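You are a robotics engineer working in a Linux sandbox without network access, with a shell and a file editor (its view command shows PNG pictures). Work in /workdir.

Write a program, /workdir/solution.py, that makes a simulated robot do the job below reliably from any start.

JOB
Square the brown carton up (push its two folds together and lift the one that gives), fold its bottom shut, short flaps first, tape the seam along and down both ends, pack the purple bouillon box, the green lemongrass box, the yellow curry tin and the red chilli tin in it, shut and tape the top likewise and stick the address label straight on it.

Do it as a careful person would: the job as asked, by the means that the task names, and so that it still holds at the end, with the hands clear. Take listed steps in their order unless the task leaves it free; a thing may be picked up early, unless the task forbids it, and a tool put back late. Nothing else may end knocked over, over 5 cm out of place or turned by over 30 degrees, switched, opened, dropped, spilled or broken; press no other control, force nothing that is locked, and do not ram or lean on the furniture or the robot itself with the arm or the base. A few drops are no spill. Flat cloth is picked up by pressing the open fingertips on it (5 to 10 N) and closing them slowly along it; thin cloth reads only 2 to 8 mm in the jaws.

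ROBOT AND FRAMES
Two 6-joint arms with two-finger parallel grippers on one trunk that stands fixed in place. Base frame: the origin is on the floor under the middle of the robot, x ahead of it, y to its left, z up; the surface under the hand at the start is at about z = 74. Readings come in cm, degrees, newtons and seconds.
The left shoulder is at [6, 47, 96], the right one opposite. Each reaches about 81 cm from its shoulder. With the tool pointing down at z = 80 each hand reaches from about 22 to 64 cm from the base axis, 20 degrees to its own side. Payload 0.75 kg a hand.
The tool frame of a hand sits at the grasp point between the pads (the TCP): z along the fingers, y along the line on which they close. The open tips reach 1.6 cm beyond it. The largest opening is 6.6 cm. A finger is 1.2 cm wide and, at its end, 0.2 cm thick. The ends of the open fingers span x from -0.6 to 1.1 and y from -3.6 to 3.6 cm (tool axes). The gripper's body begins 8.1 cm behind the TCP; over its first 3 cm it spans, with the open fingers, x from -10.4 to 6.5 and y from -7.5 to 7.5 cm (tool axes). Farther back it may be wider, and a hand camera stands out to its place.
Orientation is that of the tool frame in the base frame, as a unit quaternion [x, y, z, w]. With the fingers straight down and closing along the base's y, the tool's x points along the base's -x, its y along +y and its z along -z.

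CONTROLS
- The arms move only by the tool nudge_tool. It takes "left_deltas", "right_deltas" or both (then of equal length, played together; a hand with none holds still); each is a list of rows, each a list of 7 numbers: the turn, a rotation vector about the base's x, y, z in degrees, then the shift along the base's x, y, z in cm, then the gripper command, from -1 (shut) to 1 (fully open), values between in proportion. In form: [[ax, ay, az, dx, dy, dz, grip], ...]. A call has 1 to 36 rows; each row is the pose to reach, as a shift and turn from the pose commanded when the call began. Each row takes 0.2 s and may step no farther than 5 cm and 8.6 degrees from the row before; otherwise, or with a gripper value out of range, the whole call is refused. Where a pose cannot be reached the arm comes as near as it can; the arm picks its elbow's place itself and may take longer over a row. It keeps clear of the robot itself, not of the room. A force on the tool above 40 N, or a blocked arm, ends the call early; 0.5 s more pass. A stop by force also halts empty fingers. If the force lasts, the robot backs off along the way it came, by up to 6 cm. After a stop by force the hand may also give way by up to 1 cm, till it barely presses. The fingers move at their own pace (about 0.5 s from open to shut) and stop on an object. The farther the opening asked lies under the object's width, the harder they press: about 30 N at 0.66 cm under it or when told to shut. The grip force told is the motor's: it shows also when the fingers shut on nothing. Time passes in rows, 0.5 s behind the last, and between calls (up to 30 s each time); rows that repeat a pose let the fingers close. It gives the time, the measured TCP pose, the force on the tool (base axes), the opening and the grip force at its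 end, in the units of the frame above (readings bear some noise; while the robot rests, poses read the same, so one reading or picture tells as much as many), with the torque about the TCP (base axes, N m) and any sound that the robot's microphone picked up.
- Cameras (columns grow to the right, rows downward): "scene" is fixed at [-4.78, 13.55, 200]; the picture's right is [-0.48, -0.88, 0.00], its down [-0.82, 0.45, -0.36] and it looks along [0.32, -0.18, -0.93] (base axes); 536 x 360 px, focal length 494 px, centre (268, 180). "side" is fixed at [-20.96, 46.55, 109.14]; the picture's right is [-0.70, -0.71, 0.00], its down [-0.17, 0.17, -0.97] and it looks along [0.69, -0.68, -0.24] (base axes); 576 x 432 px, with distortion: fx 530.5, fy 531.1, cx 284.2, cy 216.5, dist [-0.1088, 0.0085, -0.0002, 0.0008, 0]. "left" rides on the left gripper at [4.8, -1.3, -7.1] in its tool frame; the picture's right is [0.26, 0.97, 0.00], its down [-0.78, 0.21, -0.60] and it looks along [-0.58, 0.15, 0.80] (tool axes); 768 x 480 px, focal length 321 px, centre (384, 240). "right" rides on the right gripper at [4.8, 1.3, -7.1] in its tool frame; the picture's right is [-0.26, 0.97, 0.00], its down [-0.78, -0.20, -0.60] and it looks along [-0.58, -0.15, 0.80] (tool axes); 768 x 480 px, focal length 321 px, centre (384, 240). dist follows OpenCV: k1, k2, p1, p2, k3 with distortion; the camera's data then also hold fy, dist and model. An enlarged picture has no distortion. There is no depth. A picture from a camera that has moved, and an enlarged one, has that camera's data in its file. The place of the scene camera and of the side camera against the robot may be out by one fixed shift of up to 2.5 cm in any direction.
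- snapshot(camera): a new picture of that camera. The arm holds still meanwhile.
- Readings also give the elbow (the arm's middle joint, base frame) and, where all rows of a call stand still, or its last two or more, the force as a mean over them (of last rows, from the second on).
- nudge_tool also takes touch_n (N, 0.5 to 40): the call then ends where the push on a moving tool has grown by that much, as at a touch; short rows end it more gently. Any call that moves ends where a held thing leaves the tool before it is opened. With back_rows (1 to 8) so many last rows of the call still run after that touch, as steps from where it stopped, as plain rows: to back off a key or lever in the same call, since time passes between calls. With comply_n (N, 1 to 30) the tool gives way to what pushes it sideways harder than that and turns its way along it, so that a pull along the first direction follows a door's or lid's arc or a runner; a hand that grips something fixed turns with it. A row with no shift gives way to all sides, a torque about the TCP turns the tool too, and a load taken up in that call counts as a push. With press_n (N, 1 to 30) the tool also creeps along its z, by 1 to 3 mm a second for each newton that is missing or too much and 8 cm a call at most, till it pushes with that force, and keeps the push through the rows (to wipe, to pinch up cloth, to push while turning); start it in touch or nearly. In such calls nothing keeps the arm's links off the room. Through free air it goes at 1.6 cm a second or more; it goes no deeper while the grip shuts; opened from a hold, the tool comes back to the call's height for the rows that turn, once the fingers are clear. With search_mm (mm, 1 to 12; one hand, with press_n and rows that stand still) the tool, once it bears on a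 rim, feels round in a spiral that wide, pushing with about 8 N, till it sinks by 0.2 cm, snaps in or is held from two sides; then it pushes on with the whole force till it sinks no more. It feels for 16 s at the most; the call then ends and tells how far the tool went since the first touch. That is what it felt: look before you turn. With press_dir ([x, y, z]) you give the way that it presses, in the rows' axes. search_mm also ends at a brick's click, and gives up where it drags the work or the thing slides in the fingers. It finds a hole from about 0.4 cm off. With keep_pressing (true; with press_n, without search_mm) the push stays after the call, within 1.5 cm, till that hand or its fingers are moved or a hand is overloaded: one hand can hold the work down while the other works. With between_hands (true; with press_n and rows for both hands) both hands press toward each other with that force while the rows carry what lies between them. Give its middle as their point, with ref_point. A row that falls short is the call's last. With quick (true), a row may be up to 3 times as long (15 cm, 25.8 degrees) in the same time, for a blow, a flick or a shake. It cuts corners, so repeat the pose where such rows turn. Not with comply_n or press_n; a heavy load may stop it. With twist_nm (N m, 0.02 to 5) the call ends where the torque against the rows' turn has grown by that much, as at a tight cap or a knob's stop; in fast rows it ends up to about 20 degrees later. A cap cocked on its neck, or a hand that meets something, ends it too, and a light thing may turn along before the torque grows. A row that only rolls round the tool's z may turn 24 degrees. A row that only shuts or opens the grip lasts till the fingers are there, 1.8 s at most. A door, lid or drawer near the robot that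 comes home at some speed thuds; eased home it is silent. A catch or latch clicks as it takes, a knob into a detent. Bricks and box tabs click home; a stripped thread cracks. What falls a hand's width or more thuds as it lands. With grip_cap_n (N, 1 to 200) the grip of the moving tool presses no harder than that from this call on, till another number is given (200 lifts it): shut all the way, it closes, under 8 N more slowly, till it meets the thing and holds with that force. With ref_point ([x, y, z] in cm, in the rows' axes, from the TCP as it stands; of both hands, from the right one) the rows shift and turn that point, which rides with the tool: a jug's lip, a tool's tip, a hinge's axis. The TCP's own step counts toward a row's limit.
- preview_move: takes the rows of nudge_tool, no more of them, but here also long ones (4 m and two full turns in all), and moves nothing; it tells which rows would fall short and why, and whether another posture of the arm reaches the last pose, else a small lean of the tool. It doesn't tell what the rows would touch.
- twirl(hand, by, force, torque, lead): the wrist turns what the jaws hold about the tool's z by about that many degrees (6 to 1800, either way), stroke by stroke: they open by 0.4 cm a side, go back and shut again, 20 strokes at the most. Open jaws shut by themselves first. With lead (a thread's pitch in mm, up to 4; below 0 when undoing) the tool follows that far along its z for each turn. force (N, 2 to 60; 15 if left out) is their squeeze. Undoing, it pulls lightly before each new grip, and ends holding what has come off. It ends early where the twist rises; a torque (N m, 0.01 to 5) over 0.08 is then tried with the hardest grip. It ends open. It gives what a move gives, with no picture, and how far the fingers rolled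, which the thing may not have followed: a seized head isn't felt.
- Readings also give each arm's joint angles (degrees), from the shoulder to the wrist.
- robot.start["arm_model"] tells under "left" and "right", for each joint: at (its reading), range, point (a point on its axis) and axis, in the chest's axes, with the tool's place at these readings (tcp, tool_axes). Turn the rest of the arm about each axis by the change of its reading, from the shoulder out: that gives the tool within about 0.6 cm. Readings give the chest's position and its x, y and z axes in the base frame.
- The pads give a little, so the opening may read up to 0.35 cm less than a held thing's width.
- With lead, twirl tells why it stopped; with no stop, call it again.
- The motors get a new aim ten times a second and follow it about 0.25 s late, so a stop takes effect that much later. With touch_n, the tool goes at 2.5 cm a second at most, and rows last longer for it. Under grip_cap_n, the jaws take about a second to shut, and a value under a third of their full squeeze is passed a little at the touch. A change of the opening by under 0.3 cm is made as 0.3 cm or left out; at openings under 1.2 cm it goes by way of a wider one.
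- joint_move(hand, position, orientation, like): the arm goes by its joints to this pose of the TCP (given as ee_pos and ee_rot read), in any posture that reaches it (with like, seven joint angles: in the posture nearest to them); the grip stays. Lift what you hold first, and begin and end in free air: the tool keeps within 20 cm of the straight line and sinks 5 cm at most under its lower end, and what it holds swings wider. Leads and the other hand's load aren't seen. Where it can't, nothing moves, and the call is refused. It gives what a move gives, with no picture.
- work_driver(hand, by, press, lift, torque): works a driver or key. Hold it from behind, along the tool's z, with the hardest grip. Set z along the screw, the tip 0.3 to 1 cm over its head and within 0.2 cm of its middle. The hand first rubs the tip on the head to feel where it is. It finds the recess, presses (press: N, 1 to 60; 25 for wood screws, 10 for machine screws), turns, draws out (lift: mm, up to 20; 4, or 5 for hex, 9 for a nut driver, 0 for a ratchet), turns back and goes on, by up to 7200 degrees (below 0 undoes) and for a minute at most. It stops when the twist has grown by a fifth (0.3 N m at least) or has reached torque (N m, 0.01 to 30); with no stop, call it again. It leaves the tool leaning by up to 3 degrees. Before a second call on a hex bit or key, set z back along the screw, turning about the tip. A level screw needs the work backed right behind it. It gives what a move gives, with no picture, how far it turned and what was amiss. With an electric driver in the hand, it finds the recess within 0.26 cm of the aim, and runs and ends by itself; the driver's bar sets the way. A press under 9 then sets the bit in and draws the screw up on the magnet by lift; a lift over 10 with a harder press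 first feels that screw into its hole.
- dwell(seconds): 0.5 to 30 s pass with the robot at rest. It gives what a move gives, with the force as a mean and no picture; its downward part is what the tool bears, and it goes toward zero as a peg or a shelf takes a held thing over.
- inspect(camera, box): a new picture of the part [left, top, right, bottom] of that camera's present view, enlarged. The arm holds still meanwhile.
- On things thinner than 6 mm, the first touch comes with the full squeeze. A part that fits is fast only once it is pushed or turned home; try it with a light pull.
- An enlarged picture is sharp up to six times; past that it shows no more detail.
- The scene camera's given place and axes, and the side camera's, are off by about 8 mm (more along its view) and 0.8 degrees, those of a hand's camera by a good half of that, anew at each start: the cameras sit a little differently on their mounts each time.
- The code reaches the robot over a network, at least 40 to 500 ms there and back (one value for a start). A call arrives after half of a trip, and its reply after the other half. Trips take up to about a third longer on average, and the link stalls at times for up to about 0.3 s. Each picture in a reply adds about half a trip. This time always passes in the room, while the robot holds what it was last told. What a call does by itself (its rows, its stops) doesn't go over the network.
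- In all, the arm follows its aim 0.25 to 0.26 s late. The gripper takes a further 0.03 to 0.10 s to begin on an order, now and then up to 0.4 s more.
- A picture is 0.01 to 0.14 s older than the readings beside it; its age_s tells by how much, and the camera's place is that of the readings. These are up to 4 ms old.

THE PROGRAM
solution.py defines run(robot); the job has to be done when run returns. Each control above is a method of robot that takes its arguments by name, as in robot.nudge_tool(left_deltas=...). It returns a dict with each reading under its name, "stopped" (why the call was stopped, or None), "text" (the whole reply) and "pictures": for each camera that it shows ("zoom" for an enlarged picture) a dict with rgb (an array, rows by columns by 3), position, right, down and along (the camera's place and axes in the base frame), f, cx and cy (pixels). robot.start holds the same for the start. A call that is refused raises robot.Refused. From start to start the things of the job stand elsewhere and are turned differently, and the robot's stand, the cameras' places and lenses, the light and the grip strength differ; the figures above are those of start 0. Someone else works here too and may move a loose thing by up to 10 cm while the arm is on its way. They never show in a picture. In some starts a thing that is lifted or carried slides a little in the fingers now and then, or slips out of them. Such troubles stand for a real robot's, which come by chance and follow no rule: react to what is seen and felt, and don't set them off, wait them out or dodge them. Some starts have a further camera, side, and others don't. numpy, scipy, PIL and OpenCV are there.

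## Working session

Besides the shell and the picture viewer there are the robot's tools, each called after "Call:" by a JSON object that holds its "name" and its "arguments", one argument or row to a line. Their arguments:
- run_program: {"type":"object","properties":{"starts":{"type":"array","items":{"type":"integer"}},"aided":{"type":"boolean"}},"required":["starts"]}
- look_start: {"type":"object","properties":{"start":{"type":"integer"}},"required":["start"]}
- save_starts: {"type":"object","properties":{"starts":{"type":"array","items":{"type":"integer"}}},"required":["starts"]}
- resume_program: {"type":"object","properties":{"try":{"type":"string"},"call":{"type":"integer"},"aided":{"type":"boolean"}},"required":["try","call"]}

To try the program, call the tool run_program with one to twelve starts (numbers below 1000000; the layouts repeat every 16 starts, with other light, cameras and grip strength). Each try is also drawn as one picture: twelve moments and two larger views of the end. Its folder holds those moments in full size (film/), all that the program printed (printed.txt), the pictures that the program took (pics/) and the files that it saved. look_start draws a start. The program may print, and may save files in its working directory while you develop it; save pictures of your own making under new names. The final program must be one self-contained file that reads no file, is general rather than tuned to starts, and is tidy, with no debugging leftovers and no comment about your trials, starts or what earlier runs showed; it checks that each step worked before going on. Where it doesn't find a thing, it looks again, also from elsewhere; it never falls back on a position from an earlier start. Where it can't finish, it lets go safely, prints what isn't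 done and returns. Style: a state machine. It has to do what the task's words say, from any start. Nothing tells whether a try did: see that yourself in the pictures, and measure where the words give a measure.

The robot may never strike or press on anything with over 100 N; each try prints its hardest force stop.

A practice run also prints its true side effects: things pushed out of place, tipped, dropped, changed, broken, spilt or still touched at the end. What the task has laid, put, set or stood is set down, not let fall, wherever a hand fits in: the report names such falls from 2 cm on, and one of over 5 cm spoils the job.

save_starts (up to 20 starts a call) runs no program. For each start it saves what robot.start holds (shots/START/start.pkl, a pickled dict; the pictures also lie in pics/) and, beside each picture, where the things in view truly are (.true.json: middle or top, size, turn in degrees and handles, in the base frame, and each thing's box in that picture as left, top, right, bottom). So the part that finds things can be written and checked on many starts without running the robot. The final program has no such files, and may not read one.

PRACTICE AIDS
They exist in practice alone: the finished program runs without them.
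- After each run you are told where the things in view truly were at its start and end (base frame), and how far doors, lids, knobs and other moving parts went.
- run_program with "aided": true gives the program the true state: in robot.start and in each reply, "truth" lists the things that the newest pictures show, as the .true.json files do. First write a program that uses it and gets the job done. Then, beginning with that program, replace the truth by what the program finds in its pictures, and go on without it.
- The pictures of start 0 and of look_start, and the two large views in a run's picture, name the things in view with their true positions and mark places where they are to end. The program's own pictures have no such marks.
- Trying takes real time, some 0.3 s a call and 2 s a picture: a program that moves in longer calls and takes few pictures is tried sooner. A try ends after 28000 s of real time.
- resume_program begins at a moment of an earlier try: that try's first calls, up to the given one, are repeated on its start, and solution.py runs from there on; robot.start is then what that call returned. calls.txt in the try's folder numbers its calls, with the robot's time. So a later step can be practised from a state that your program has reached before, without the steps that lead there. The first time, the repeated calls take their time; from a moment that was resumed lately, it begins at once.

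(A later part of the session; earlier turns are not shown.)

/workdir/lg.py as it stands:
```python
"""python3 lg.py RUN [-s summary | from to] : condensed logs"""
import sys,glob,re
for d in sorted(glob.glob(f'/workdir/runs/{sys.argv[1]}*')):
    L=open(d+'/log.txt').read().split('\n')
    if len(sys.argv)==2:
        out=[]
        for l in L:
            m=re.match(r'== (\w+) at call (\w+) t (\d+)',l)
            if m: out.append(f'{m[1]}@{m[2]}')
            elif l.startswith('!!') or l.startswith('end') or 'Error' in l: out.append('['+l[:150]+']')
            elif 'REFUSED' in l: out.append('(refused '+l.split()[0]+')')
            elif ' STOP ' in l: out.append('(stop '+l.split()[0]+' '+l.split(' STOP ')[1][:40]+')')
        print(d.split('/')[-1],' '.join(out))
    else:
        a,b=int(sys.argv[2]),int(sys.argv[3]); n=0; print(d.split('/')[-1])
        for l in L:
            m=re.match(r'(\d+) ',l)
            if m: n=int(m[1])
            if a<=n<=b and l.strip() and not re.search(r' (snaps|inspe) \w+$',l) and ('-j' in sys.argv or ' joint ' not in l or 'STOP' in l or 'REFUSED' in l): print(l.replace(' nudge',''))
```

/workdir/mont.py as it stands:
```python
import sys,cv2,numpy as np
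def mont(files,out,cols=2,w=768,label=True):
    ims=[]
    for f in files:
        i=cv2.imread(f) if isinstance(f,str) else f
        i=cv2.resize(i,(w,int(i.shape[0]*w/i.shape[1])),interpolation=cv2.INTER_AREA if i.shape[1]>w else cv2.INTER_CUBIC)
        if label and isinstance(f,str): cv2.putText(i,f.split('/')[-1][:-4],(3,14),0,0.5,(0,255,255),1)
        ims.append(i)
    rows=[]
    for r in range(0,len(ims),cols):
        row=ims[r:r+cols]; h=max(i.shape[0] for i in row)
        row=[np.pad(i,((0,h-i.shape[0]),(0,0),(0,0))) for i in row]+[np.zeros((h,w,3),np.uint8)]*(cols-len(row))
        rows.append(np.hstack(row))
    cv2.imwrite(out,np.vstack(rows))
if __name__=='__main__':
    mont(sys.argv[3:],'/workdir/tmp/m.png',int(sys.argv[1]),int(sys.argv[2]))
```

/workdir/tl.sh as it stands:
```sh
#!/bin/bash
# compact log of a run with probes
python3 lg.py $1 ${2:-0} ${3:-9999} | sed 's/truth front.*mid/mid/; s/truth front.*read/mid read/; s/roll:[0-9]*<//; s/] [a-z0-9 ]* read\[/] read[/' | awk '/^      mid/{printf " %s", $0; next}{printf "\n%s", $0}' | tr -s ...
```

```bash
cd /workdir && sed -n 561,640p src/p6_job.py; cat src/p5_bench.py
```

```text
    def hear(self, sound, otherwise):
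        if sound not in self.hands.heard:
            raise Trouble(otherwise)

    def dab(self, x, z, lean, push):
        """Tap the roller briskly on an end wall; tells whether it met the wall and whether tape came off the roll."""
        side = np.sign(x)
        self.roll((x + 2.2 * side, z, lean), cm=1.5, deg=5)
        self.roll((x, z, lean, -side * push), borne=True, cm=4.8, deg=8.4)
        met, heard = -side * self.right.lag @ self.box.pose[:3, 0] > 0.55, self.hands.heard
        self.roll((x + 2.2 * side, z, lean), borne=True, cm=2, deg=5)
        return met, 'rip' in heard + self.hands.heard

    def stick(self, x, levels, lean, pushes):
        """Dab at two levels. Where the tape does not take, dab again: lower if the roller went over the rim, else harder
        and for another swivel of the gun, which is measured at the right wall and tried out at the left one."""
        misses, lower, taken = 0, 0.0, False
        for level, swivels in zip(levels, ((-1, 0, -3, -3, 10), (0, 0))):
            for k, swivel in enumerate(swivels):
                if x < 0:
                    self.gun_grip = self.gun_grip @ pose(turn(Y, swivel))
                elif k:
                    self.see_gun()
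                z = level - lower + np.clip(-3.4 - level, -0.1 * k, 0.2 * k)
                met, took = self.dab(x, z, lean, pushes[min(misses, len(pushes) - 1)])
                taken |= took
                if took:
                    break
                if met or taken or x > 0:
                    misses += 1
                else:
                    lower += 0.6
            if not taken:
                raise Trouble('the tape does not stick to the wall')

    def tape(self):
        """Lay the tape up the right wall, along the seam and down the left wall, then tip the blade into it.
        Tape that is being laid is heard ripping off its roll. As far as the dabs pry the jaws apart, the gun droops in them."""
        left, end = self.left, 11 + BOARD + 1.2
        self.roll((end + 2.5, -3.5, -6), cm=1.5, deg=4)
        self.stick(end, (-4.5, -1.7), -6, (3.5, 4.5, 5.5, 6))
        self.roll((end + 1, 2.5, 0), (10, 2.4, 5), cm=1.2)
        self.see_box(left, needed=False)
        self.see_gun()
        self.roll((10, 1.8, 5))
        self.roll((10, 0.3, 5), (9.7, -1, 5), (1, -1, 5), borne=True)
        self.hear('rip', 'the tape did not stick to the seam')
        if self.right.lag @ self.box.pose[:3, 0] < -1.1:
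            raise Trouble('the roller has pushed the carton along')
        top = self.box.pose @ pose(p=Z * self.box.top)
        brace = lambda camera, y, z: top @ tip_pose(aim(tilt(V(0.9, -1, 0), 45), camera * V(1, 0.9, 0)), V(-4, y, z), camera * OPEN / 2)
        way = lambda camera: [brace(camera, 11, 7), brace(camera, 8, 2.5), brace(camera, 5.3, 1.2), brace(camera, 5.8, -3.8)]
        left.move([shifted(left.goal, Z * 8), shifted(left.goal, top[:3, :3] @ V(-4, 6, 11))], OPEN, cm=1.5, loaded=True)
        camera = left.choose((1, -1), way)
        left.goto(way(camera))
        left.move(way(camera)[1:], cm=1.2, loaded=True)
        self.see_box(left, needed=False)
        self.roll((-10.4, -1, 8), (-10.4, 1.8, 8), borne=True)
        lean = self.lean_in_reach(-end - 2.2, 1.8)
        self.roll((-end - 2.2, 1.8, lean), cm=2, deg=5)
        width = self.right.width
        self.stick(-end, (-1.6, -3.2), lean, (3.8, 4.4, 4.8))
        x, z = -end, -4.3 + np.clip(4 * (self.right.width - width), 0, 0.8)
        for lean in (45, 38, 34, 31, 29, 27, 23):
            self.roll((x, z, lean, 3.2), borne=True)
            if 'snap' in self.hands.heard:
                break
            x += np.clip(1.2 - self.right.lag @ self.box.pose[:3, 0], 0, 0.5)
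        self.hear('snap', 'the blade did not cut the tape')
        self.roll((-14.5, -4.5, 35), (-15, 2.5, 42), cm=1.5, deg=6)
        self.taped = True
        left.move(way(camera)[2::-1], loaded=True)
        return 'return_gun'

    @property
    def gun_bed(self):
        """The pose in which the gun lay when it was taken."""
        return on_table(*place_of(self.gun_home @ pose(np.diag([1, -1, -1]), HANDLE * (-1, 1, 0))))

    def lay_gun(self):


# ----------------------------------------------------------------- the bench

class Bench:
    """What is known of the table: finds the things and moves the goods about."""

    def __init__(self, robot):
        self.hands = Hands(robot)
        self.eyes = Eyes(self.hands)
        self.left, self.right = self.hands.arms
        self.goods, self.flat, self.gun, self.label = new_things()
        self.packed, self.failed, self.doubted, self.box = [], [], [], None
        self.edge, self.border, self.work = None, None, None
        self.put_back, self.leeway = None, 0.35

    @property
    def loose(self):
        return [good for good in self.goods if good not in self.packed]

    def note(self, thing):
        self.hands.obstacles[thing.name] = thing.blocks()

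    def park(self, *arms):
        for arm in arms:
            if np.abs(arm.reading - PARKED).max() > 5:
                arm.travel(PARKED + arm.offset)

    def peek(self, arm, target, sides):
        """A hand camera's picture of a point, from one of the offsets in sides."""
        poses = [arm.look_pose(target + side, target, heading(a) + Z / 5) for side in sides for a in range(0, 360, 30)]
        poses = [T for T in poses if self.hands.allows(arm, [T], room=3)]
        if not poses:
            raise Trouble('no place to look from')
        arm.goto([arm.choose(poses, lambda T: [T])])
        return self.eyes.hand(arm)

    def views(self, region, arms):
        """Pictures of a region: from the scene camera, again with the free arms out of its way, then from their cameras."""
        yield self.eyes.scene()
        self.park(*arms)
        yield self.eyes.scene()
        x0, x1, y0, y1 = region
        for y in np.interp((0.5, 0.2, 0.8), (0, 1), (y0, y1)):
            target = V((x0 + x1) / 2, y, TABLE)
            arm = min(arms, key=lambda arm: norm(arm.shoulder - target))
            yield self.peek(arm, target, [unit((arm.shoulder - target) * (1, 1, 0)) * d + Z * 38 for d in (10, 18, 26)])
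            self.park(arm)

    def confirm(self, thing, view, place):
        """Measure a thing that a picture suggests at a place."""
        if place is None:
            return False
        close = view if view.arm else self.eyes.scene(at(thing.posed(place), thing.solids))
        if thing.fit([close], place, 1.0):
            self.note(thing)
            return True
        return False

    def locate(self, things, arms):
        missing = list(things)
        for view in self.views(np.array([t.region for t in things]).mean(0), arms):
            missing = [t for t in missing if not self.confirm(t, view, t.seek(view))]
            if not missing:
                return
        raise Trouble('did not find the ' + ' and the '.join(t.name for t in missing))

    def sight(self, thing, arm):
        """A last look with the hand that is about to take a thing. A box that was shifted along its length still matches
        at its sides, so more of its rim must be found; less will do where a thing was doubted and then found again."""
        doubts = sum(norm(spot - thing.place[:2]) < 1 for spot in self.doubted)
        more = 0.13 * ((thing in self.goods and not thing.round) - min(doubts, 2))
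        views, how = [self.eyes.hand(arm)], (thing.place, 0.6, 10, more)
        if not (thing.fit(views, *how) or thing.fit(views + [self.eyes.scene(thing.points)], *how)):
            self.doubted.append(thing.place[:2])
            raise Trouble(f'the {thing.name} is not where it was')
        self.note(thing)

    def see_box(self, *arms, needed=True):
        """Fit the carton to the scene camera's picture and to those of the given hands; gives the pictures."""
        views = [self.eyes.scene(self.box.points)] + [self.eyes.hand(arm) for arm in arms]
        found = self.box.fit(views, 0.68 if needed else 0.58)
        if needed and not (found or self.box.fit([self.eyes.scene()] + views, 0.52, wide=True)):
            raise Trouble('the carton does not look as it should')
        self.note(self.box)
        return views

    # Moving the goods

    def grasps(self, good, arm, place, kinds, blocks=None):
        """The grasps (tool poses in the thing's frame) by which an arm can take a good at a place, but none that has failed twice."""
        for kind in kinds:
            for side in good.sides(20):
                K = good.grasp(side, *kind)
                T = on_table(*place) @ K
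                if sum(a is arm and (gap(T, F) < (1.5, 30)).all() for a, F in self.failed) < 2 and self.can_hold(good, arm, T, blocks):
                    yield K

    def can_hold(self, good, arm, T, blocks=None):
        return self.hands.allows(arm, [shifted(T, Z * 6), T], blocks or self.hands.blocks([good.name]), good.width + 1.7, self.leeway)

    def packing_grasps(self, good, place, blocks=None):
        return self.grasps(good, self.right, place, [(30, 0), (18, 0)] if good.round else [(8, 0.7), (0, 2), (14, 0)], blocks)

    def moving_grasps(self, good, arm, place, blocks=None):
        kinds = [(15, 0), (30, 0), (-15, 0), (-28, 0)] if good.round else [(0, 0), (15, 0), (0, 2), (28, 1), (-15, 0), (0, 0, 14), (0, 0, -14)]
        return self.grasps(good, arm, place, kinds, blocks)

    def packable(self, good, place, blocks=None):
        return next(self.packing_grasps(good, place, blocks), None) is not None

    def later_blocks(self):
        """What will stand on the table, apart from the goods, while the carton is packed."""
        box = self.box
        if not (box and box.upright):
            box = Box(self.work + Y, 90, True)
            box.flaps[[FRONT, BACK]] = -28
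        return box.blocks() + self.gun.blocks() + self.label.blocks()

    def gettable(self, good, place):
        blocks = self.later_blocks()
        return self.packable(good, place, blocks) or next(self.moving_grasps(good, self.left, place, blocks), None) is not None

    def free_places(self, good, keep_clear):
        """Places on the table with room for a good, the nearest first."""
        blocks, places = self.hands.blocks([good.name]), []
        for x in np.arange(self.edge + 2.5, 60, 1.5):
            for y in np.arange(-30, 22, 1.5):
                for yaw in [0] if good.round else range(0, 180, 15):
                    hull = at(on_table(x, y, yaw), good.hull[good.hull[:, 2] == 0] + Z)
                    if hull[:, 0].min() > self.edge - 0.5 and hull[:, 0].max() < 62 and hull[:, 1].max() < self.border:
                        room = min(distance(blocks, hull).min(), distance(keep_clear, hull).min() + 1.2)
                        if room > 1.5:
                            places.append((norm(good.place[:2] - (x, y)) - 2.5 * min(room, 4), x, y, yaw))
        return [V(*place[1:]) for place in sorted(places)]

    def plan_move(self, good, keep_clear, suits):
        """Arm, grasp and goal for moving a good to a place that suits, or None."""
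        grasps = [(arm, K) for arm in self.hands.arms for K in self.moving_grasps(good, arm, good.place)]
        places = self.free_places(good, keep_clear) if grasps else []
        for spare, place in [(spare, place) for spare in (0.7, 0.2) for place in places]:
            if all(suits(place + spare * d) for d in (Y, X, -Y, -X, 0)):
                for arm, K in grasps:
                    for yaw in sorted(good.sides(40), key=lambda yaw: abs(wrap(place[2] + yaw - good.place[2]))):
                        if self.can_hold(good, arm, on_table(*place + (0, 0, yaw)) @ K):
                            return arm, K, place + (0, 0, yaw)
        return None

    def take(self, good, arm, K):
        other = self.left if arm is self.right else self.right
        self.park(other)
        arm.grip(min(OPEN, good.width + 1.7), hold=0)
        arm.goto([shifted(good.pose @ K, Z * 6), good.pose @ K])
        arm.move(shifted(good.pose @ K, Z * 4.5))
        self.sight(good, arm)
        T = good.pose @ K
        arm.move(shifted(T, Z * 4))
        arm.settle(shifted(T, Z * 4))
        self.failed.append((arm, T))
        for z in (1.3, 0):
            lag = arm.lag[2]
            arm.shift(Z * (T[2, 3] + z - arm.pose[2, 3]), cm=1.0, loaded=True)
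            if arm.lag[2] < min(lag, 0) - 0.75 and arm.pose[2, 3] - T[2, 3] > 1:
                raise Trouble(f'the hand has met something over the {good.name}')
        arm.grip(0, hold=3, grip_cap_n=22 if good.round else 12)
        if abs(arm.width - good.width) > 0.8:
            raise Trouble(f'missed the {good.name}')
        self.failed.clear()
        K = inv(good.pose) @ arm.pose
        arm.held, origin = at(inv(K), good.hull), good.place
        self.put_back = lambda: self.set_down(good, arm, K, origin)
        del self.hands.obstacles[good.name]
        arm.shift(Z * 6, cm=2, carrying=True)

    def check_grip(self, good, arm):
        if abs(arm.width - good.width) > 0.8:
            self.put_back = None
            raise Trouble(f'lost the {good.name}')

    def release(self, good, arm):
        self.put_back, arm.held = None, np.zeros((0, 3))
        arm.grip(min(OPEN, good.width + 0.8), grip_cap_n=200)

    def set_down(self, good, arm, K, place):
        self.check_grip(good, arm)
        T = on_table(*place) @ K
        arm.goto([shifted(T, Z * 6), T])
        self.check_grip(good, arm)
        arm.move([shifted(T, Z * 1.5), shifted(T, Z * 0.7), T], cm=1.5, loaded=True, carrying=True)
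        self.release(good, arm)
        good.place = place
        self.note(good)
        arm.shift(Z * 7, loaded=True)

    def move_good(self, good, arm, K, place):
        self.take(good, arm, K)
        self.set_down(good, arm, K, place)
        self.park(arm)

    def move_aside(self, good, keep_clear):
        """Take a good out of the way, to a place from which it can be packed later."""
        later = self.later_blocks() + self.hands.blocks([good.name, 'carton'])
        plan = good is self.loose[0] and self.plan_move(good, keep_clear, lambda place: self.packable(good, place, later))
        plan = plan or self.plan_move(good, keep_clear, lambda place: self.gettable(good, place))
        if plan:
            self.move_good(good, *plan)
        return bool(plan)

    def bring_in_reach(self, good):
        """Move a good to where the right hand can take it, or else one that blocks this: aside, or first into that hand's reach.
        Failing that, slide the carton away from it."""
        keep_clear = self.box.blocks()
        hand_over = lambda good: self.plan_move(good, keep_clear, lambda place: self.packable(good, place))
        for blockers in (group for n in range(4) for group in combinations(self.loose[1:], n)):
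            for other in blockers:
                del self.hands.obstacles[other.name]
            plan = hand_over(good)
            for other in blockers:
                self.note(other)
            if not plan:
                continue
            if not blockers:
                return self.move_good(good, *plan)
            wanted = [block(on_table(*place), (-7.5, 7.5), (-6, 6), (0, 5)) for place in (plan[2], good.place)]
            if any(self.move_aside(other, keep_clear + wanted) for other in blockers):
                return None
            for other in blockers:
                plan = not self.packable(other, other.place) and hand_over(other)
                if plan:
                    return self.move_good(other, *plan)
        goal = self.box_place_away_from(good)
        if norm(goal[:2] - self.box.state[:2]) > 2.5:
            return self.slide_box(goal)
        self.no_plan(f'no way to get at the {good.name}')

    def box_place_away_from(self, good):
        others, now = self.hands.blocks(['carton']), self.box.state[:3]
        foot = lambda place: at(on_table(*place), grid((-11.5, 11.5), (-8, 8), (1, 1), (9, 7, 1)))
        way = lambda place: np.vstack([foot(now + (place - now) * t) for t in (0.5, 1)])
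        places = [self.work + (x, y, a) for x in range(-4, 7, 2) for y in range(-10, 1, 2) for a in (-20, -10, 0, 10)]
        free = [place for place in places if foot(place)[:, 0].min() > self.edge - 1 and distance(others, way(place)).min() > 1]
        return max([now] + free, key=lambda place: min(distance(good.blocks(), foot(place)).min(), 10) - norm(place - now) / 20)

    def no_plan(self, why):
        """Give up for now; the next attempt makes do with less room round the hand."""
        self.leeway = max(0.0, self.leeway - 0.2)
        raise Trouble(why)
```

```bash
cd /workdir && ./tl.sh 145_start120 186 255 210 | head -120
```

```text
145_start120
 fit 188_045 card share 0.67 n 285 x[40.9 -15.1 -44.1 87.9 90. 90. 90. 90. 2.5 -1.6 0.2 0.4] sd 0.05 mid[40.8 -15. 86.6] b90 f90 l91 r93 sq87
 fit 189_046 card share 0.85 n 513 x[40.9 -15.1 -44.1 87.7 90. 90. 90. 90. 2.5 -1.6 0.3 0.3] sd 0.04 mid[40.8 -15. 86.6] b90 f90 l91 r93 sq87
== fetch_gun at call 186 t 264 cpu 12
 fit 191_047 red share 0.90 n 120 x[49.5 -33.5 6.7] sd 0.05 | tin [52.5, 27.1, 75.8] 156.0 t0
192 268s fetch_gun:1782 R1 tip[33.1 -69.6 105.1] lag[0.1 -0.1 -0.1] a0 F[4 -3 2] w6.61
 fit 194_048 red share 0.88 n 92 x[49.5 -33.6 6.9] sd 0.08 | tin [52.5, 27.1, 75.8] 156.0 t0 | gun [49.3, -33.8, 76.9] 7.0 t0
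195 273s fetch_gun:1785 R7 tip[44.8 -35.9 75.3] lag[0.2 0.1 0.1] a0 F[1 1 3] w6.61
196 274s fetch_gun:1786 R2 tip[44.7 -35.9 75.2] lag[0.2 0 0.2] a0 F[-5 -0 3] w2.20
197 282s fetch_gun:1792 R36 tip[43.6 -34.8 115.1] lag[0.2 0.2 -0.1] a1 F[10 2 2] w2.17
198 284s fetch_gun:1792 R7 tip[53.1 -29.6 112.4] lag[0.3 0.1 0.7] a2 F[-0 0 -1] w2.17
== hang_gun at call 198 t 284 cpu 13
199 286s hang_gun:1801 R7 tip[55.8 -27.6 111.8] lag[-0 0.1 0.6] a1 F[-9 -2 -8] w2.17
 fit 201_049 tape share 0.55 n 123 x[1.4 -0.4 0.7 -0. -1.1 1.4] sd 0.16 roll [56.7 -31.2 103.1] roller [52.7 -27.1 92.5] | gun [55.6, -30.2, 106.9] -27.0 t91
202 287s hang_gun:1812 R3 tip[55.9 -26.8 113.2] lag[0 0 0.7] a1 F[-10 -2 -9] w2.17
 fit 204_050 tape share 0.49 n 106 x[0.1 -0.2 -0.1 0. -0.5 1.1] sd 0.15 roll [56.8 -30.8 104.6] roller [52.8 -26.8 94. ] | gun [55.7, -29.6, 108.4] -54.0 t89
== tape at call 202 t 287 cpu 13
205 289s tape:1885 R6 tip[56.9 -27.4 107.1] lag[-0 0.2 0.8] a1 F[-2 -0 -2] w2.17 M[8 -7 -9]
206 290s tape:1886 R2 tip[56.6 -26.8 106.3] lag[0.1 0.1 0.8] a2 F[12 2 -2] w2.17 M[-14 9 6]
207 291s tape:1886 R2 tip[55.4 -25.4 106.3] lag[-0.7 1.5 0.6] a2 F[12 -0 -2] w2.17 M[-17 -70 2] | heard: rip
208 293s tape:1886 R3 tip[57.1 -27.1 106.3] lag[-0.2 0.3 0.7] a1 F[-10 -2 -8] w2.17 M[27 5 -8]
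209 294s tape:1886 R3 tip[57.1 -27.1 109.1] lag[-0.1 0.3 0.6] a1 F[-9 -2 -9] w2.17 M[24 1 -7]
210 295s tape:1886 R2 tip[54.9 -25.1 109.3] lag[-0.6 1.4 0.5] a3 F[14 0 -1] w2.20 M[-7 -54 13] | heard: rip
211 296s tape:1886 R3 tip[56.5 -26.8 109.1] lag[-0 0.2 0.6] a1 F[-10 -2 -8] w2.17 M[26 5 -10]
212 299s tape:1887 R11 tip[50.3 -20.9 113.9] lag[0.1 0.1 0.5] a1 F[10 5 -0] w2.17 M[-12 26 5]
 fit 214_051 card share 0.72 n 333 x[40.7 -14.6 -43.6 87.3 90. 90. 90. 90. 3.4 -1.6 0.3 0.6] sd 0.04 mid[40.7 -14.6 86.6] b90 f90 l91 r93 sq87
 fit 216_052 tape share 0.47 n 102 x[-0.2 -0.1 0.1 1.5 1. 0.9] sd 0.22 roll [51.6 -25.3 105.6] roller [48. -21.9 94.7] | gun [50.4, -23.9, 109.2] -53.0 t89
217 301s tape:1890 R3 tip[50.2 -20.7 113.1] lag[0.1 0.1 0.5] a1 F[10 5 1] w2.17 M[-18 12 4]
218 306s tape:1891 R22 tip[43.9 -15 112.4] lag[-0.1 0.7 -1.6] a2 F[5 2 8] w2.17 M[-2 4 2] | heard: rip, rip, rip, rip
219 309s tape:1898 L13 tip[38.4 -4.3 99.4] lag[-0.1 -0 0.3] a0 F[5 -11 1] w6.61
221 314s tape:1901 L13 tip[41.9 -6.2 89 ] lag[-0.1 0.8 -3.1] a3 F[-2 6 22] w6.61
 fit 223_053 card share 0.85 n 302 x[40.7 -14.6 -44.1 88.1 90. 90. 90. 90. 1.5 -1.6 -0.4 0.2] sd 0.05 mid[40.5 -14.6 86.6] b90 f90 l91 r93 sq87
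224 320s tape:1903 R27 tip[34.9 -5.7 112.9] lag[-0 -0 0.6] a1 F[-5 -7 -9] w2.17 M[29 12 2] | heard: rip, rip, rip
225 323s tape:1905 R12 tip[20.7 7.5 105.5] lag[0.4 -0 1.1] a2 F[1 -13 -7] w2.17 M[2 51 20] | heard: rip
226 325s tape:1907 R3 tip[21.5 7.1 103.2] lag[0.2 0.1 1.2] a2 F[-1 16 -3] w2.17 M[-10 29 -21]
227 326s tape:1907 R2 tip[22.9 5.8 103.4] lag[1.5 -0.4 0.8] a3 F[-4 17 -3] w2.17 M[-16 62 -34]
228 327s tape:1907 R3 tip[21 7.7 103.2] lag[0.4 -0.1 1 ] a1 F[1 -10 -6] w2.17 M[20 32 6]
229 328s tape:1907 R2 tip[21 7.7 103 ] lag[0.4 -0.1 1.1] a1 F[1 -6 -4] w2.17 M[11 40 7]
230 329s tape:1907 R2 tip[23.3 5.2 103.2] lag[1.4 -0.3 0.9] a3 F[-4 16 -3] w2.24 M[-15 91 -34]
231 330s tape:1907 R3 tip[21 7.4 103.4] lag[0.5 -0.2 0.7] a1 F[2 -12 -6] w2.20 M[19 38 17]
232 331s tape:1907 R2 tip[21.1 7.3 102.9] lag[0.4 -0 1 ] a2 F[-1 11 -5] w2.17 M[-18 36 -14]
233 332s tape:1907 R2 tip[23.3 5.8 103.3] lag[1.8 -0.6 0.7] a3 F[-4 16 -4] w2.20 M[-17 79 -36]
234 333s tape:1907 R4 tip[21.3 7.6 103.2] lag[0.3 -0 0.7] a1 F[1 -11 -5] w2.20 M[17 40 19]
235 334s tape:1907 R2 tip[21.4 7.5 102.8] lag[0.3 0.1 1 ] a2 F[-2 14 -5] w2.20 M[-11 33 -18]
236 335s tape:1907 R2 tip[23.5 5.7 103 ] lag[1.4 -0.3 0.9] a3 F[-3 15 -4] w2.24 M[-16 88 -35]
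237 337s tape:1907 R4 tip[21.3 7.8 102.9] lag[0.2 -0 0.9] a1 F[0 -10 -6] w2.24 M[15 35 19]
238 338s tape:1907 R3 tip[21.4 7.6 102.8] lag[0.1 -0.1 0.9] a1 F[1 -13 -5] w2.24 M[24 36 20]
239 339s tape:1907 R2 tip[23.4 4.9 102.5] lag[1.2 -0.3 1.1] a3 F[-4 18 -5] w2.24 M[-15 84 -27]
240 341s tape:1907 R4 tip[21 7.2 102.8] lag[0.2 -0.2 0.8] a1 F[1 -13 -6] w2.24 M[20 40 18]
 tape:1907 stick:1879 mid[ 41.5 -14.7 86.6] b90 f90 l91 r93 sq87
!! tape: the tape does not stick to the wall
244 342s lay_gun:1935<let_go:1344 R36 tip[23.4 5.2 100.4] lag[20.4 -41.4 15.7] a82 F[-0 -8 -5] w2.24 STOP stopped in row 4 (right hand): the force on the tool passed its limit at 40 N (the readings are from aft
!! while letting go: stopped in row 4 (right hand): the force on the tool passed its limit at 40 N (the readings are from after the stop); the commanded pose is now the measured one
245 350s lay_gun:1935<let_go:1344 R36 tip[42.1 -36.2 117.8] lag[0.4 0.1 -2.4] a2 F[-8 -2 -11] w2.20 | heard: snap
246 354s lay_gun:1935<let_go:1344 R15 tip[48.9 -35.9 99.6] lag[-0.1 -0.1 -1.2] a2 F[0 -0 -2] w2.20
247 358s lay_gun:1936<let_go:1344 R21 tip[45.1 -35.6 77.2] lag[-0.2 -0.2 -1.6] a2 F[-6 -0 2] w2.17
248 360s lay_gun:1938<let_go:1344 R2 tip[45.1 -35.7 77.2] lag[-0.2 -0.1 -1.6] a1 F[1 -1 0] w6.61
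249 362s lay_gun:1939<let_go:1344 R5 tip[45.4 -35.7 88.7] lag[-0.5 -0 -2.1] a2 F[1 1 -4] w6.61
250 363s clear:1331<let_go:1346 R2 tip[45.8 -35.7 90.7] lag[-0.4 0 -2 ] a1 F[2 1 -4] w6.61
251 364s clear:1331<let_go:1346 L2 tip[42.7 -6.8 90.5] lag[-0.3 0.6 -1.4] a2 F[1 -1 -5] w6.61
252 366s clear:1334<let_go:1346 L8 tip[43 -4.5 101.4] lag[-0.7 1.1 -3.5] a4 F[2 -2 -3] w6.61
== find_gun at call 255 t 372 cpu 14
```

```bash
cd /workdir && python3 mont.py 3 640 runs/145_start120/f241_trouble_scene.jpg runs/145_start120/f242_trouble_left.jpg runs/145_start120/f243_trouble_right.jpg runs/145_start120/f576_trouble_scene.jpg runs/145_start120/f577_trouble_left.jpg runs/145_start120/f594_trouble_scene.jpg runs/145_start120/f595_trouble_left.jpg runs/145_start120/f605_trouble_scene.jpg runs/145_start128/f563_trouble_scene.jpg
```

```text
(no output)
```

View /workdir/tmp/m.png

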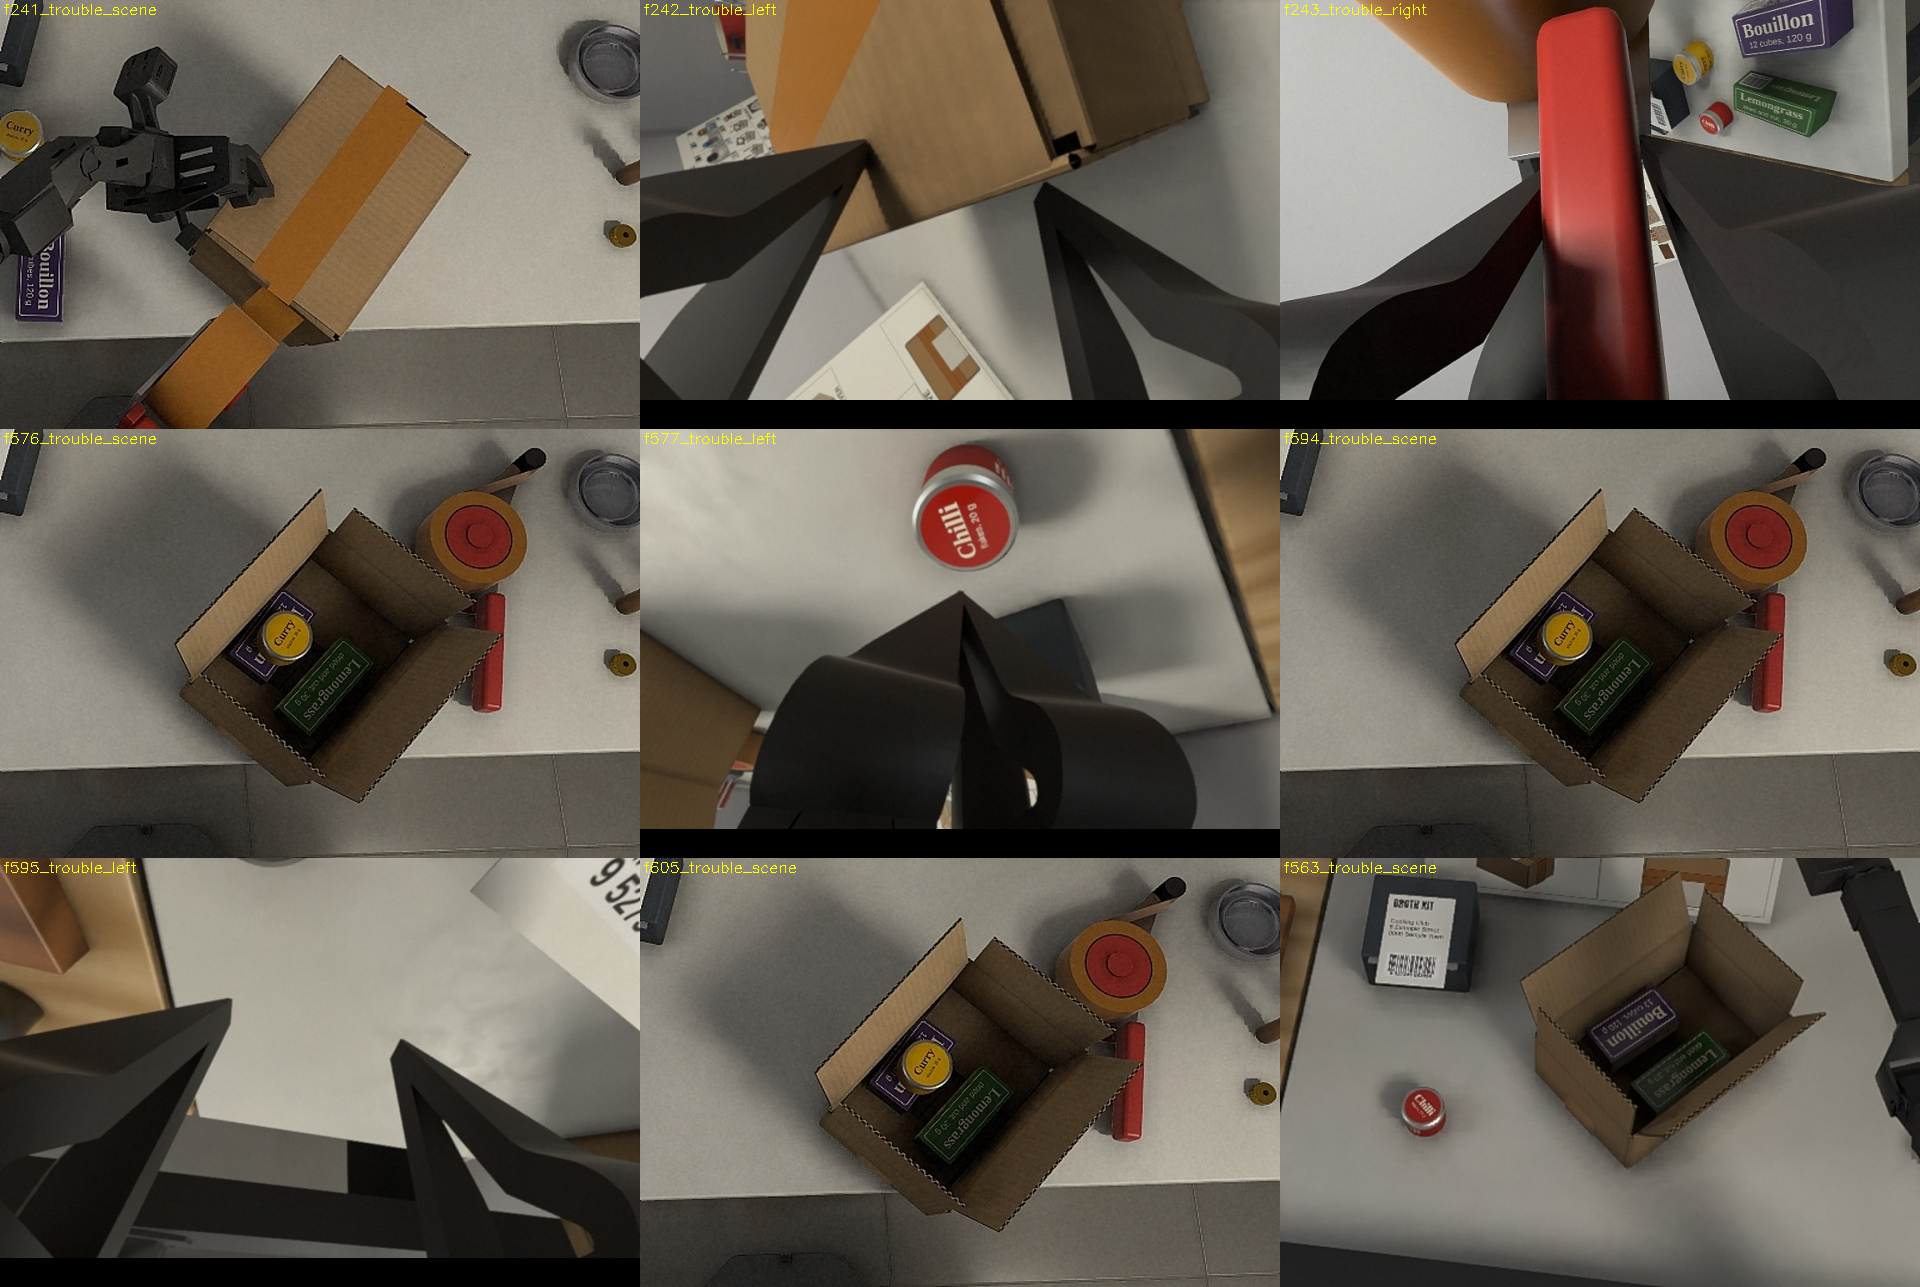

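```bash
cd /workdir && ./tl.sh 145_start120 263 316 190 | grep -v "^2[89][0-9] " | head -60; ./tl.sh 145_start120 557 630 190 | head -70
```

```text
145_start120
263 382s hold_shut:2082 L14 tip[37.1 -11.7 92.2] lag[-0.4 0.8 -3.1] a4 F[1 -4 17] w6.61
 fit 265_057 card share 0.72 n 345 x[41.8 -15.2 -39.4 91. 90. 90. 90. 90. 0.3 -1.6 -0.2 0.5] sd 0.05 mid[41.5 -14.9 86.6] b90 f90 l91 r93 sq87
== fetch_gun at call 263 t 382 cpu 16
 fit 267_058 red share 0.85 n 113 x[49.6 -34.3 -7.8] sd 0.05 | tin [52.5, 27.1, 75.8] 156.0 t0
268 384s fetch_gun:1782 R1 tip[33.1 -69.6 104.9] lag[0.1 0 0 ] a0 F[0 -2 -2] w6.61
 fit 270_059 red share 0.66 n 62 x[49.7 -34.6 -8.4] sd 0.11 | tin [52.5, 27.1, 75.8] 156.0 t0 | gun [49.5, -34.6, 76.9] -8.0 t0
271 389s fetch_gun:1785 R7 tip[44.8 -35.4 75.5] lag[-0 0.1 -0 ] a0 F[2 -0 3] w6.61
272 390s fetch_gun:1786 R2 tip[44.8 -35.4 75.5] lag[-0 0.1 -0 ] a0 F[-2 -0 6] w2.17
273 398s fetch_gun:1792 R36 tip[51.5 -30.6 113.2] lag[0.2 0.2 0.4] a1 F[10 1 1] w2.17
274 400s fetch_gun:1792 R3 tip[55.5 -28.6 112 ] lag[-0 0 1.1] a2 F[1 1 -1] w2.17
== hang_gun at call 274 t 400 cpu 17
275 402s hang_gun:1801 R7 tip[57.8 -26.4 111.6] lag[-0.2 0.1 0.8] a1 F[-9 -2 -9] w2.17
 fit 277_060 tape share 0.46 n 101 x[1.1 -0.2 0.5 -0.8 0.4 0.5] sd 0.20 roll [58.9 -30. 103.3] roller [54.3 -26.6 92.7] | gun [57.8, -29.1, 107.1] -76.0 t88
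278 403s hang_gun:1812 R2 tip[57.9 -25.7 112.7] lag[-0.1 -0 0.9] a1 F[-10 -2 -10] w2.17
 fit 280_061 tape share 0.46 n 100 x[0.1 -0.3 -0. 0.3 0. 1.4] sd 0.16 roll [59.2 -29.6 104.3] roller [54.8 -26. 93.7] | gun [58.0, -28.5, 108.1] -59.0 t89
== tape at call 278 t 403 cpu 17
 fit 289_062 tape share 0.33 n 72 x[0. -0.1 0.1 1.5 0.1 1.1] sd 0.25 roll [58.6 -29.1 99.6] roller [53.2 -24.6 89.9] | gun [58.0, -28.3, 103.7] 155.0 t89
 fit 295_063 card share 0.76 n 348 x[40.9 -14.1 -37.8 87.2 90. 90. 90. 90. 0.3 -1.6 -0.2 0.6] sd 0.04 mid[40.8 -14.1 86.6] b90 f90 l91 r93 sq87
 fit 297_064 tape share 0.42 n 91 x[-0.3 -0. 0. 1. 0.8 1. ] sd 0.21 roll [53.3 -24.4 105.8] roller [49.2 -21.2 94.9] | gun [52.0, -23.0, 109.4] -47.0 t89
300 428s tape:1898 L13 tip[37.4 -3.6 99.9] lag[-0.1 -0.1 0.2] a0 F[5 -11 1] w6.61 | heard: rip
302 434s tape:1901 L13 tip[41.2 -5.7 89.1] lag[-0.1 0.9 -3.1] a3 F[-5 6 22] w6.61
 fit 304_065 card share 0.87 n 323 x[40.8 -14.3 -38.2 88. 90. 90. 90. 90. 0.4 -1.6 -1.3 -0.1] sd 0.04 mid[40.7 -14.2 86.6] b90 f90 l91 r93 sq87
305 440s tape:1903 R27 tip[34 -6 112.9] lag[0.1 -0 0.6] a1 F[-4 -6 -8] w2.17 M[22 12 3] | heard: rip, rip, rip, rip
306 443s tape:1905 R12 tip[18.9 5.8 105.6] lag[0.4 -0.1 1 ] a2 F[2 -10 -5] w2.17 M[1 53 16]
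307 444s tape:1907 R3 tip[19.4 4.9 103.3] lag[0.2 0.2 0.9] a2 F[-2 12 -5] w2.17 M[-13 31 -20]
308 445s tape:1907 R2 tip[21.2 4.1 103.4] lag[1.5 -0.3 0.6] a3 F[-4 14 -4] w2.17 M[-14 69 -31] | heard: rip
309 446s tape:1907 R3 tip[19.3 5.6 103.1] lag[0.3 -0 0.8] a1 F[1 -9 -5] w2.17 M[11 31 10]
310 448s tape:1907 R3 tip[19.2 5.4 101.5] lag[0.3 0.1 0.9] a2 F[-2 -0 -2] w2.17 M[-4 28 -20]
311 449s tape:1907 R2 tip[21.6 3.8 101.2] lag[1.1 -0.1 1 ] a3 F[-5 12 -6] w2.20 M[-22 82 -43] | heard: rip
312 450s tape:1907 R3 tip[19.1 5.7 101.4] lag[0.3 -0.1 0.9] a2 F[2 -9 -5] w2.20 M[15 39 19]
313 453s tape:1910 R13 tip[24 2.1 103.7] lag[1 -0.3 0.6] a2 F[-2 12 -4] w2.20 M[-8 38 -34]
314 455s tape:1910 R6 tip[25.6 0.8 105.1] lag[1.1 -0.3 0.5] a3 F[-2 13 -4] w2.20 M[7 46 -17] | heard: snap
315 457s tape:1915 R8 tip[22.1 3.5 110.6] lag[0.3 -0.2 0.9] a2 F[0 -10 -8] w2.20 M[6 47 12]
316 459s tape:1917 L6 tip[44.6 -0.5 96.4] lag[-0.3 -0.2 0.4] a0 F[-1 -0 -5] w6.61
== return_gun at call 316 t 459 cpu 18


145_start120
 fit 558_112 yellow share 0.97 n 60 x[42.4 -11.8 -0. ] sd 0.05 | tin [42.3, -12.0, 79.8] -36.0 t0
== pack at call 557 t 775 cpu 37
 fit 560_113 card share 0.89 n 212 x[40. -14.6 -45.2 93.1 -25.2 0. -23.3 0. 90. 90. 90. 89.8] sd 0.06
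 truth front[45.2 -8.9 79.2] yaw -45.0 tilt 90 
 fit 563_114 red share 0.93 n 54 x[52.6 27.3 -0. ] sd 0.07 | tin [52.5, 27.1, 75.8] 156.0 t0
564 780s take:1190<pack:2163 L1 tip[32.9 69.6 104.7] lag[0.2 0.2 0 ] a0 F[0 1 -3] w6.35
567 784s take:1192<pack:2163 L2 tip[52.7 27.2 79.7] lag[-0.1 0.1 -0.1] a0 F[-7 2 2] w6.35
 fit 568_115 red share 0.86 n 43 x[52.5 27.5 -0. ] sd 0.08 | tin [52.5, 27.1, 75.8] 156.0 t0
569 785s take:1195<pack:2163 L2 tip[52.3 27.4 79 ] lag[0.2 0.1 0.1] a0 F[2 -0 3] w6.35
570 786s take:1196<pack:2163 L2 tip[52.6 27.5 79.2] lag[0.1 0.1 -0 ] a0 F[-7 2 3] w6.35
571 787s take:1196<pack:2163 L2 tip[52.4 27.5 79 ] lag[0.2 0.1 0.1] a0 F[5 -2 0] w6.35
572 789s take:1200<pack:2163 L4 tip[52.5 27.5 76.6] lag[0.1 0.1 -0 ] a0 F[2 -1 3] w6.35
573 790s take:1200<pack:2163 L3 tip[52.5 27.5 75.2] lag[0.1 0.1 -0.1] a0 F[2 -1 4] w6.35
574 792s take:1203<pack:2163 L4 tip[52.5 27.5 75.1] lag[0.1 0.1 -0 ] a0 F[-1 1 6] w4.45
575 795s take:1211<pack:2163 L4 tip[52.6 27.5 81.3] lag[0 0.1 -0.2] a0 F[-2 1 -1] w0.00 STOP stopped in row 4 (left hand): the held thing left the tool; the commanded pose is now the measure
 pack:2163 bring_in_reach:1261 move_good:1234 take:1211 shift:332 move:329 move:441 play:422
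 truth front[45.2 -8.9 79.2] yaw -45.0 tilt 90 
!! pack: stopped in row 4 (left hand): the held thing left the tool; the commanded pose is now the measured one
579 796s clear:1331<let_go:1346 R2 tip[33 -69.6 104.9] lag[0 0 0] a0 F[1 -1 -0] w6.57
580 797s clear:1331<let_go:1346 L2 tip[52.6 27.4 81.4] lag[-0 0.1 -0.1] a0 F[1 -0 -6] w2.51
581 799s clear:1334<let_go:1346 L8 tip[52.5 28.2 92.3] lag[-0.4 0.2 -1.1] a2 F[1 0 -5] w2.51
== pack at call 582 t 801 cpu 38
 fit 583_116 card share 0.88 n 215 x[40.1 -14.6 -45.2 93. -25.2 0. -23.3 0. 90. 90. 90. 89.8] sd 0.06
 truth front[45.2 -8.9 79.2] yaw -45.0 tilt 90 
 fit 586_117 red share 0.91 n 52 x[52.1 28.2 0. ] sd 0.07 | tin [52.0, 28.1, 75.8] 156.0 t0
587 804s take:1190<pack:2163 L1 tip[33 69.6 104.9] lag[0 0.1 -0.2] a0 F[3 4 -1] w6.31
591 810s take:1192<pack:2163 L2 tip[52 28.3 79.6] lag[0.1 -0 -0 ] a0 F[-7 3 3] w6.31
 fit 592_118 red share 0.00 n 0 x[52.1 28.2 0. ] sd 0.85 | tin [58.7, 31.2, 75.8] 157.0 t0
 fit 593_119 red share 0.00 n 0 x[52.1 28.2 0. ] sd 0.85 | tin [58.7, 31.2, 75.8] 157.0 t0
 pack:2163 bring_in_reach:1261 move_good:1234 take:1193 sight:1114
 truth front[45.2 -8.9 79.2] yaw -45.0 tilt 90 
!! pack: the red chilli tin is not where it was
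597 812s clear:1331<let_go:1346 R2 tip[33 -69.6 105 ] lag[0 -0 -0] a0 F[0 -0 -1] w6.57
598 812s clear:1331<let_go:1346 L2 tip[52.1 28.2 79.6] lag[0 0 0] a0 F[0 -0 2] w6.61
599 815s clear:1334<let_go:1346 L8 tip[52.9 28.1 89.3] lag[0.2 0.1 0.2] a1 F[0 -1 -3] w6.61
== pack at call 600 t 818 cpu 39
 fit 601_120 card share 0.90 n 213 x[40.1 -14.6 -45.2 92.9 -25.2 0. -23.3 0. 90. 90. 90. 89.8] sd 0.05
 truth front[45.2 -8.9 79.2] yaw -45.0 tilt 90 
 fit 604_121 red share 0.89 n 49 x[58.8 31.4 -0. ] sd 0.08 | tin [58.7, 31.2, 75.8] 157.0 t0
 pack:2163 bring_in_reach:1272 no_plan:1285
 truth front[45.2 -8.9 79.2] yaw -45.0 tilt 90 
!! pack: no way to get at the red chilli tin
608 820s clear:1331<let_go:1346 R2 tip[32.9 -69.6 105 ] lag[0.1 -0 0 ] a0 F[1 -1 -1] w6.57
609 821s clear:1331<let_go:1346 L2 tip[32.8 69.6 104.9] lag[0.1 0.1 -0.3] a0 F[4 5 2] w6.61
== pack at call 609 t 821 cpu 40
 fit 610_122 card share 0.88 n 215 x[40. -14.6 -45.2 93. -25.1 0. -23.3 0. 90. 90. 90. 89.8] sd 0.06
 truth front[45.2 -8.9 79.2] yaw -45.0 tilt 90 
 fit 613_123 red share 0.20 n 11 x[36.5 -33.9 -0. ] sd 0.20 | tin [58.7, 31.2, 75.8] 157.0 t0
 fit 615_124 red share 0.26 n 14 x[36.2 -33.8 0. ] sd 0.19 | tin [58.7, 31.2, 75.8] 157.0 t0
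 fit 620_125 red share 0.38 n 16 x[56.9 -33.4 0. ] sd 0.17 | tin [58.7, 31.2, 75.8] 157.0 t0
 fit 623_126 red share 0.82 n 31 x[59.1 31.2 0. ] sd 0.10 | tin [58.7, 31.2, 75.8] 157.0 t0
 pack:2163 bring_in_reach:1272 no_plan:1285
 truth front[45.2 -8.9 79.2] yaw -45.0 tilt 90 
!! pack: no way to get at the red chilli tin
627 834s clear:1331<let_go:1346 R2 tip[32.9 -69.4 104.8] lag[-0 0.1 -0.1] a0 F[2 -3 -2] w6.57
628 834s clear:1331<let_go:1346 L2 tip[24.8 33.9 102.9] lag[0.2 -0 -0.3] a1 F[5 -2 3] w6.61
== pack at call 629 t 836 cpu 40
 fit 630_127 card share 0.88 n 210 x[40.1 -14.6 -45.2 93. -25.2 0. -23.3 0. 90. 90. 90. 89.8] sd 0.06
 truth front[45.2 -8.9 79.2] yaw -45.0 tilt 90 
```

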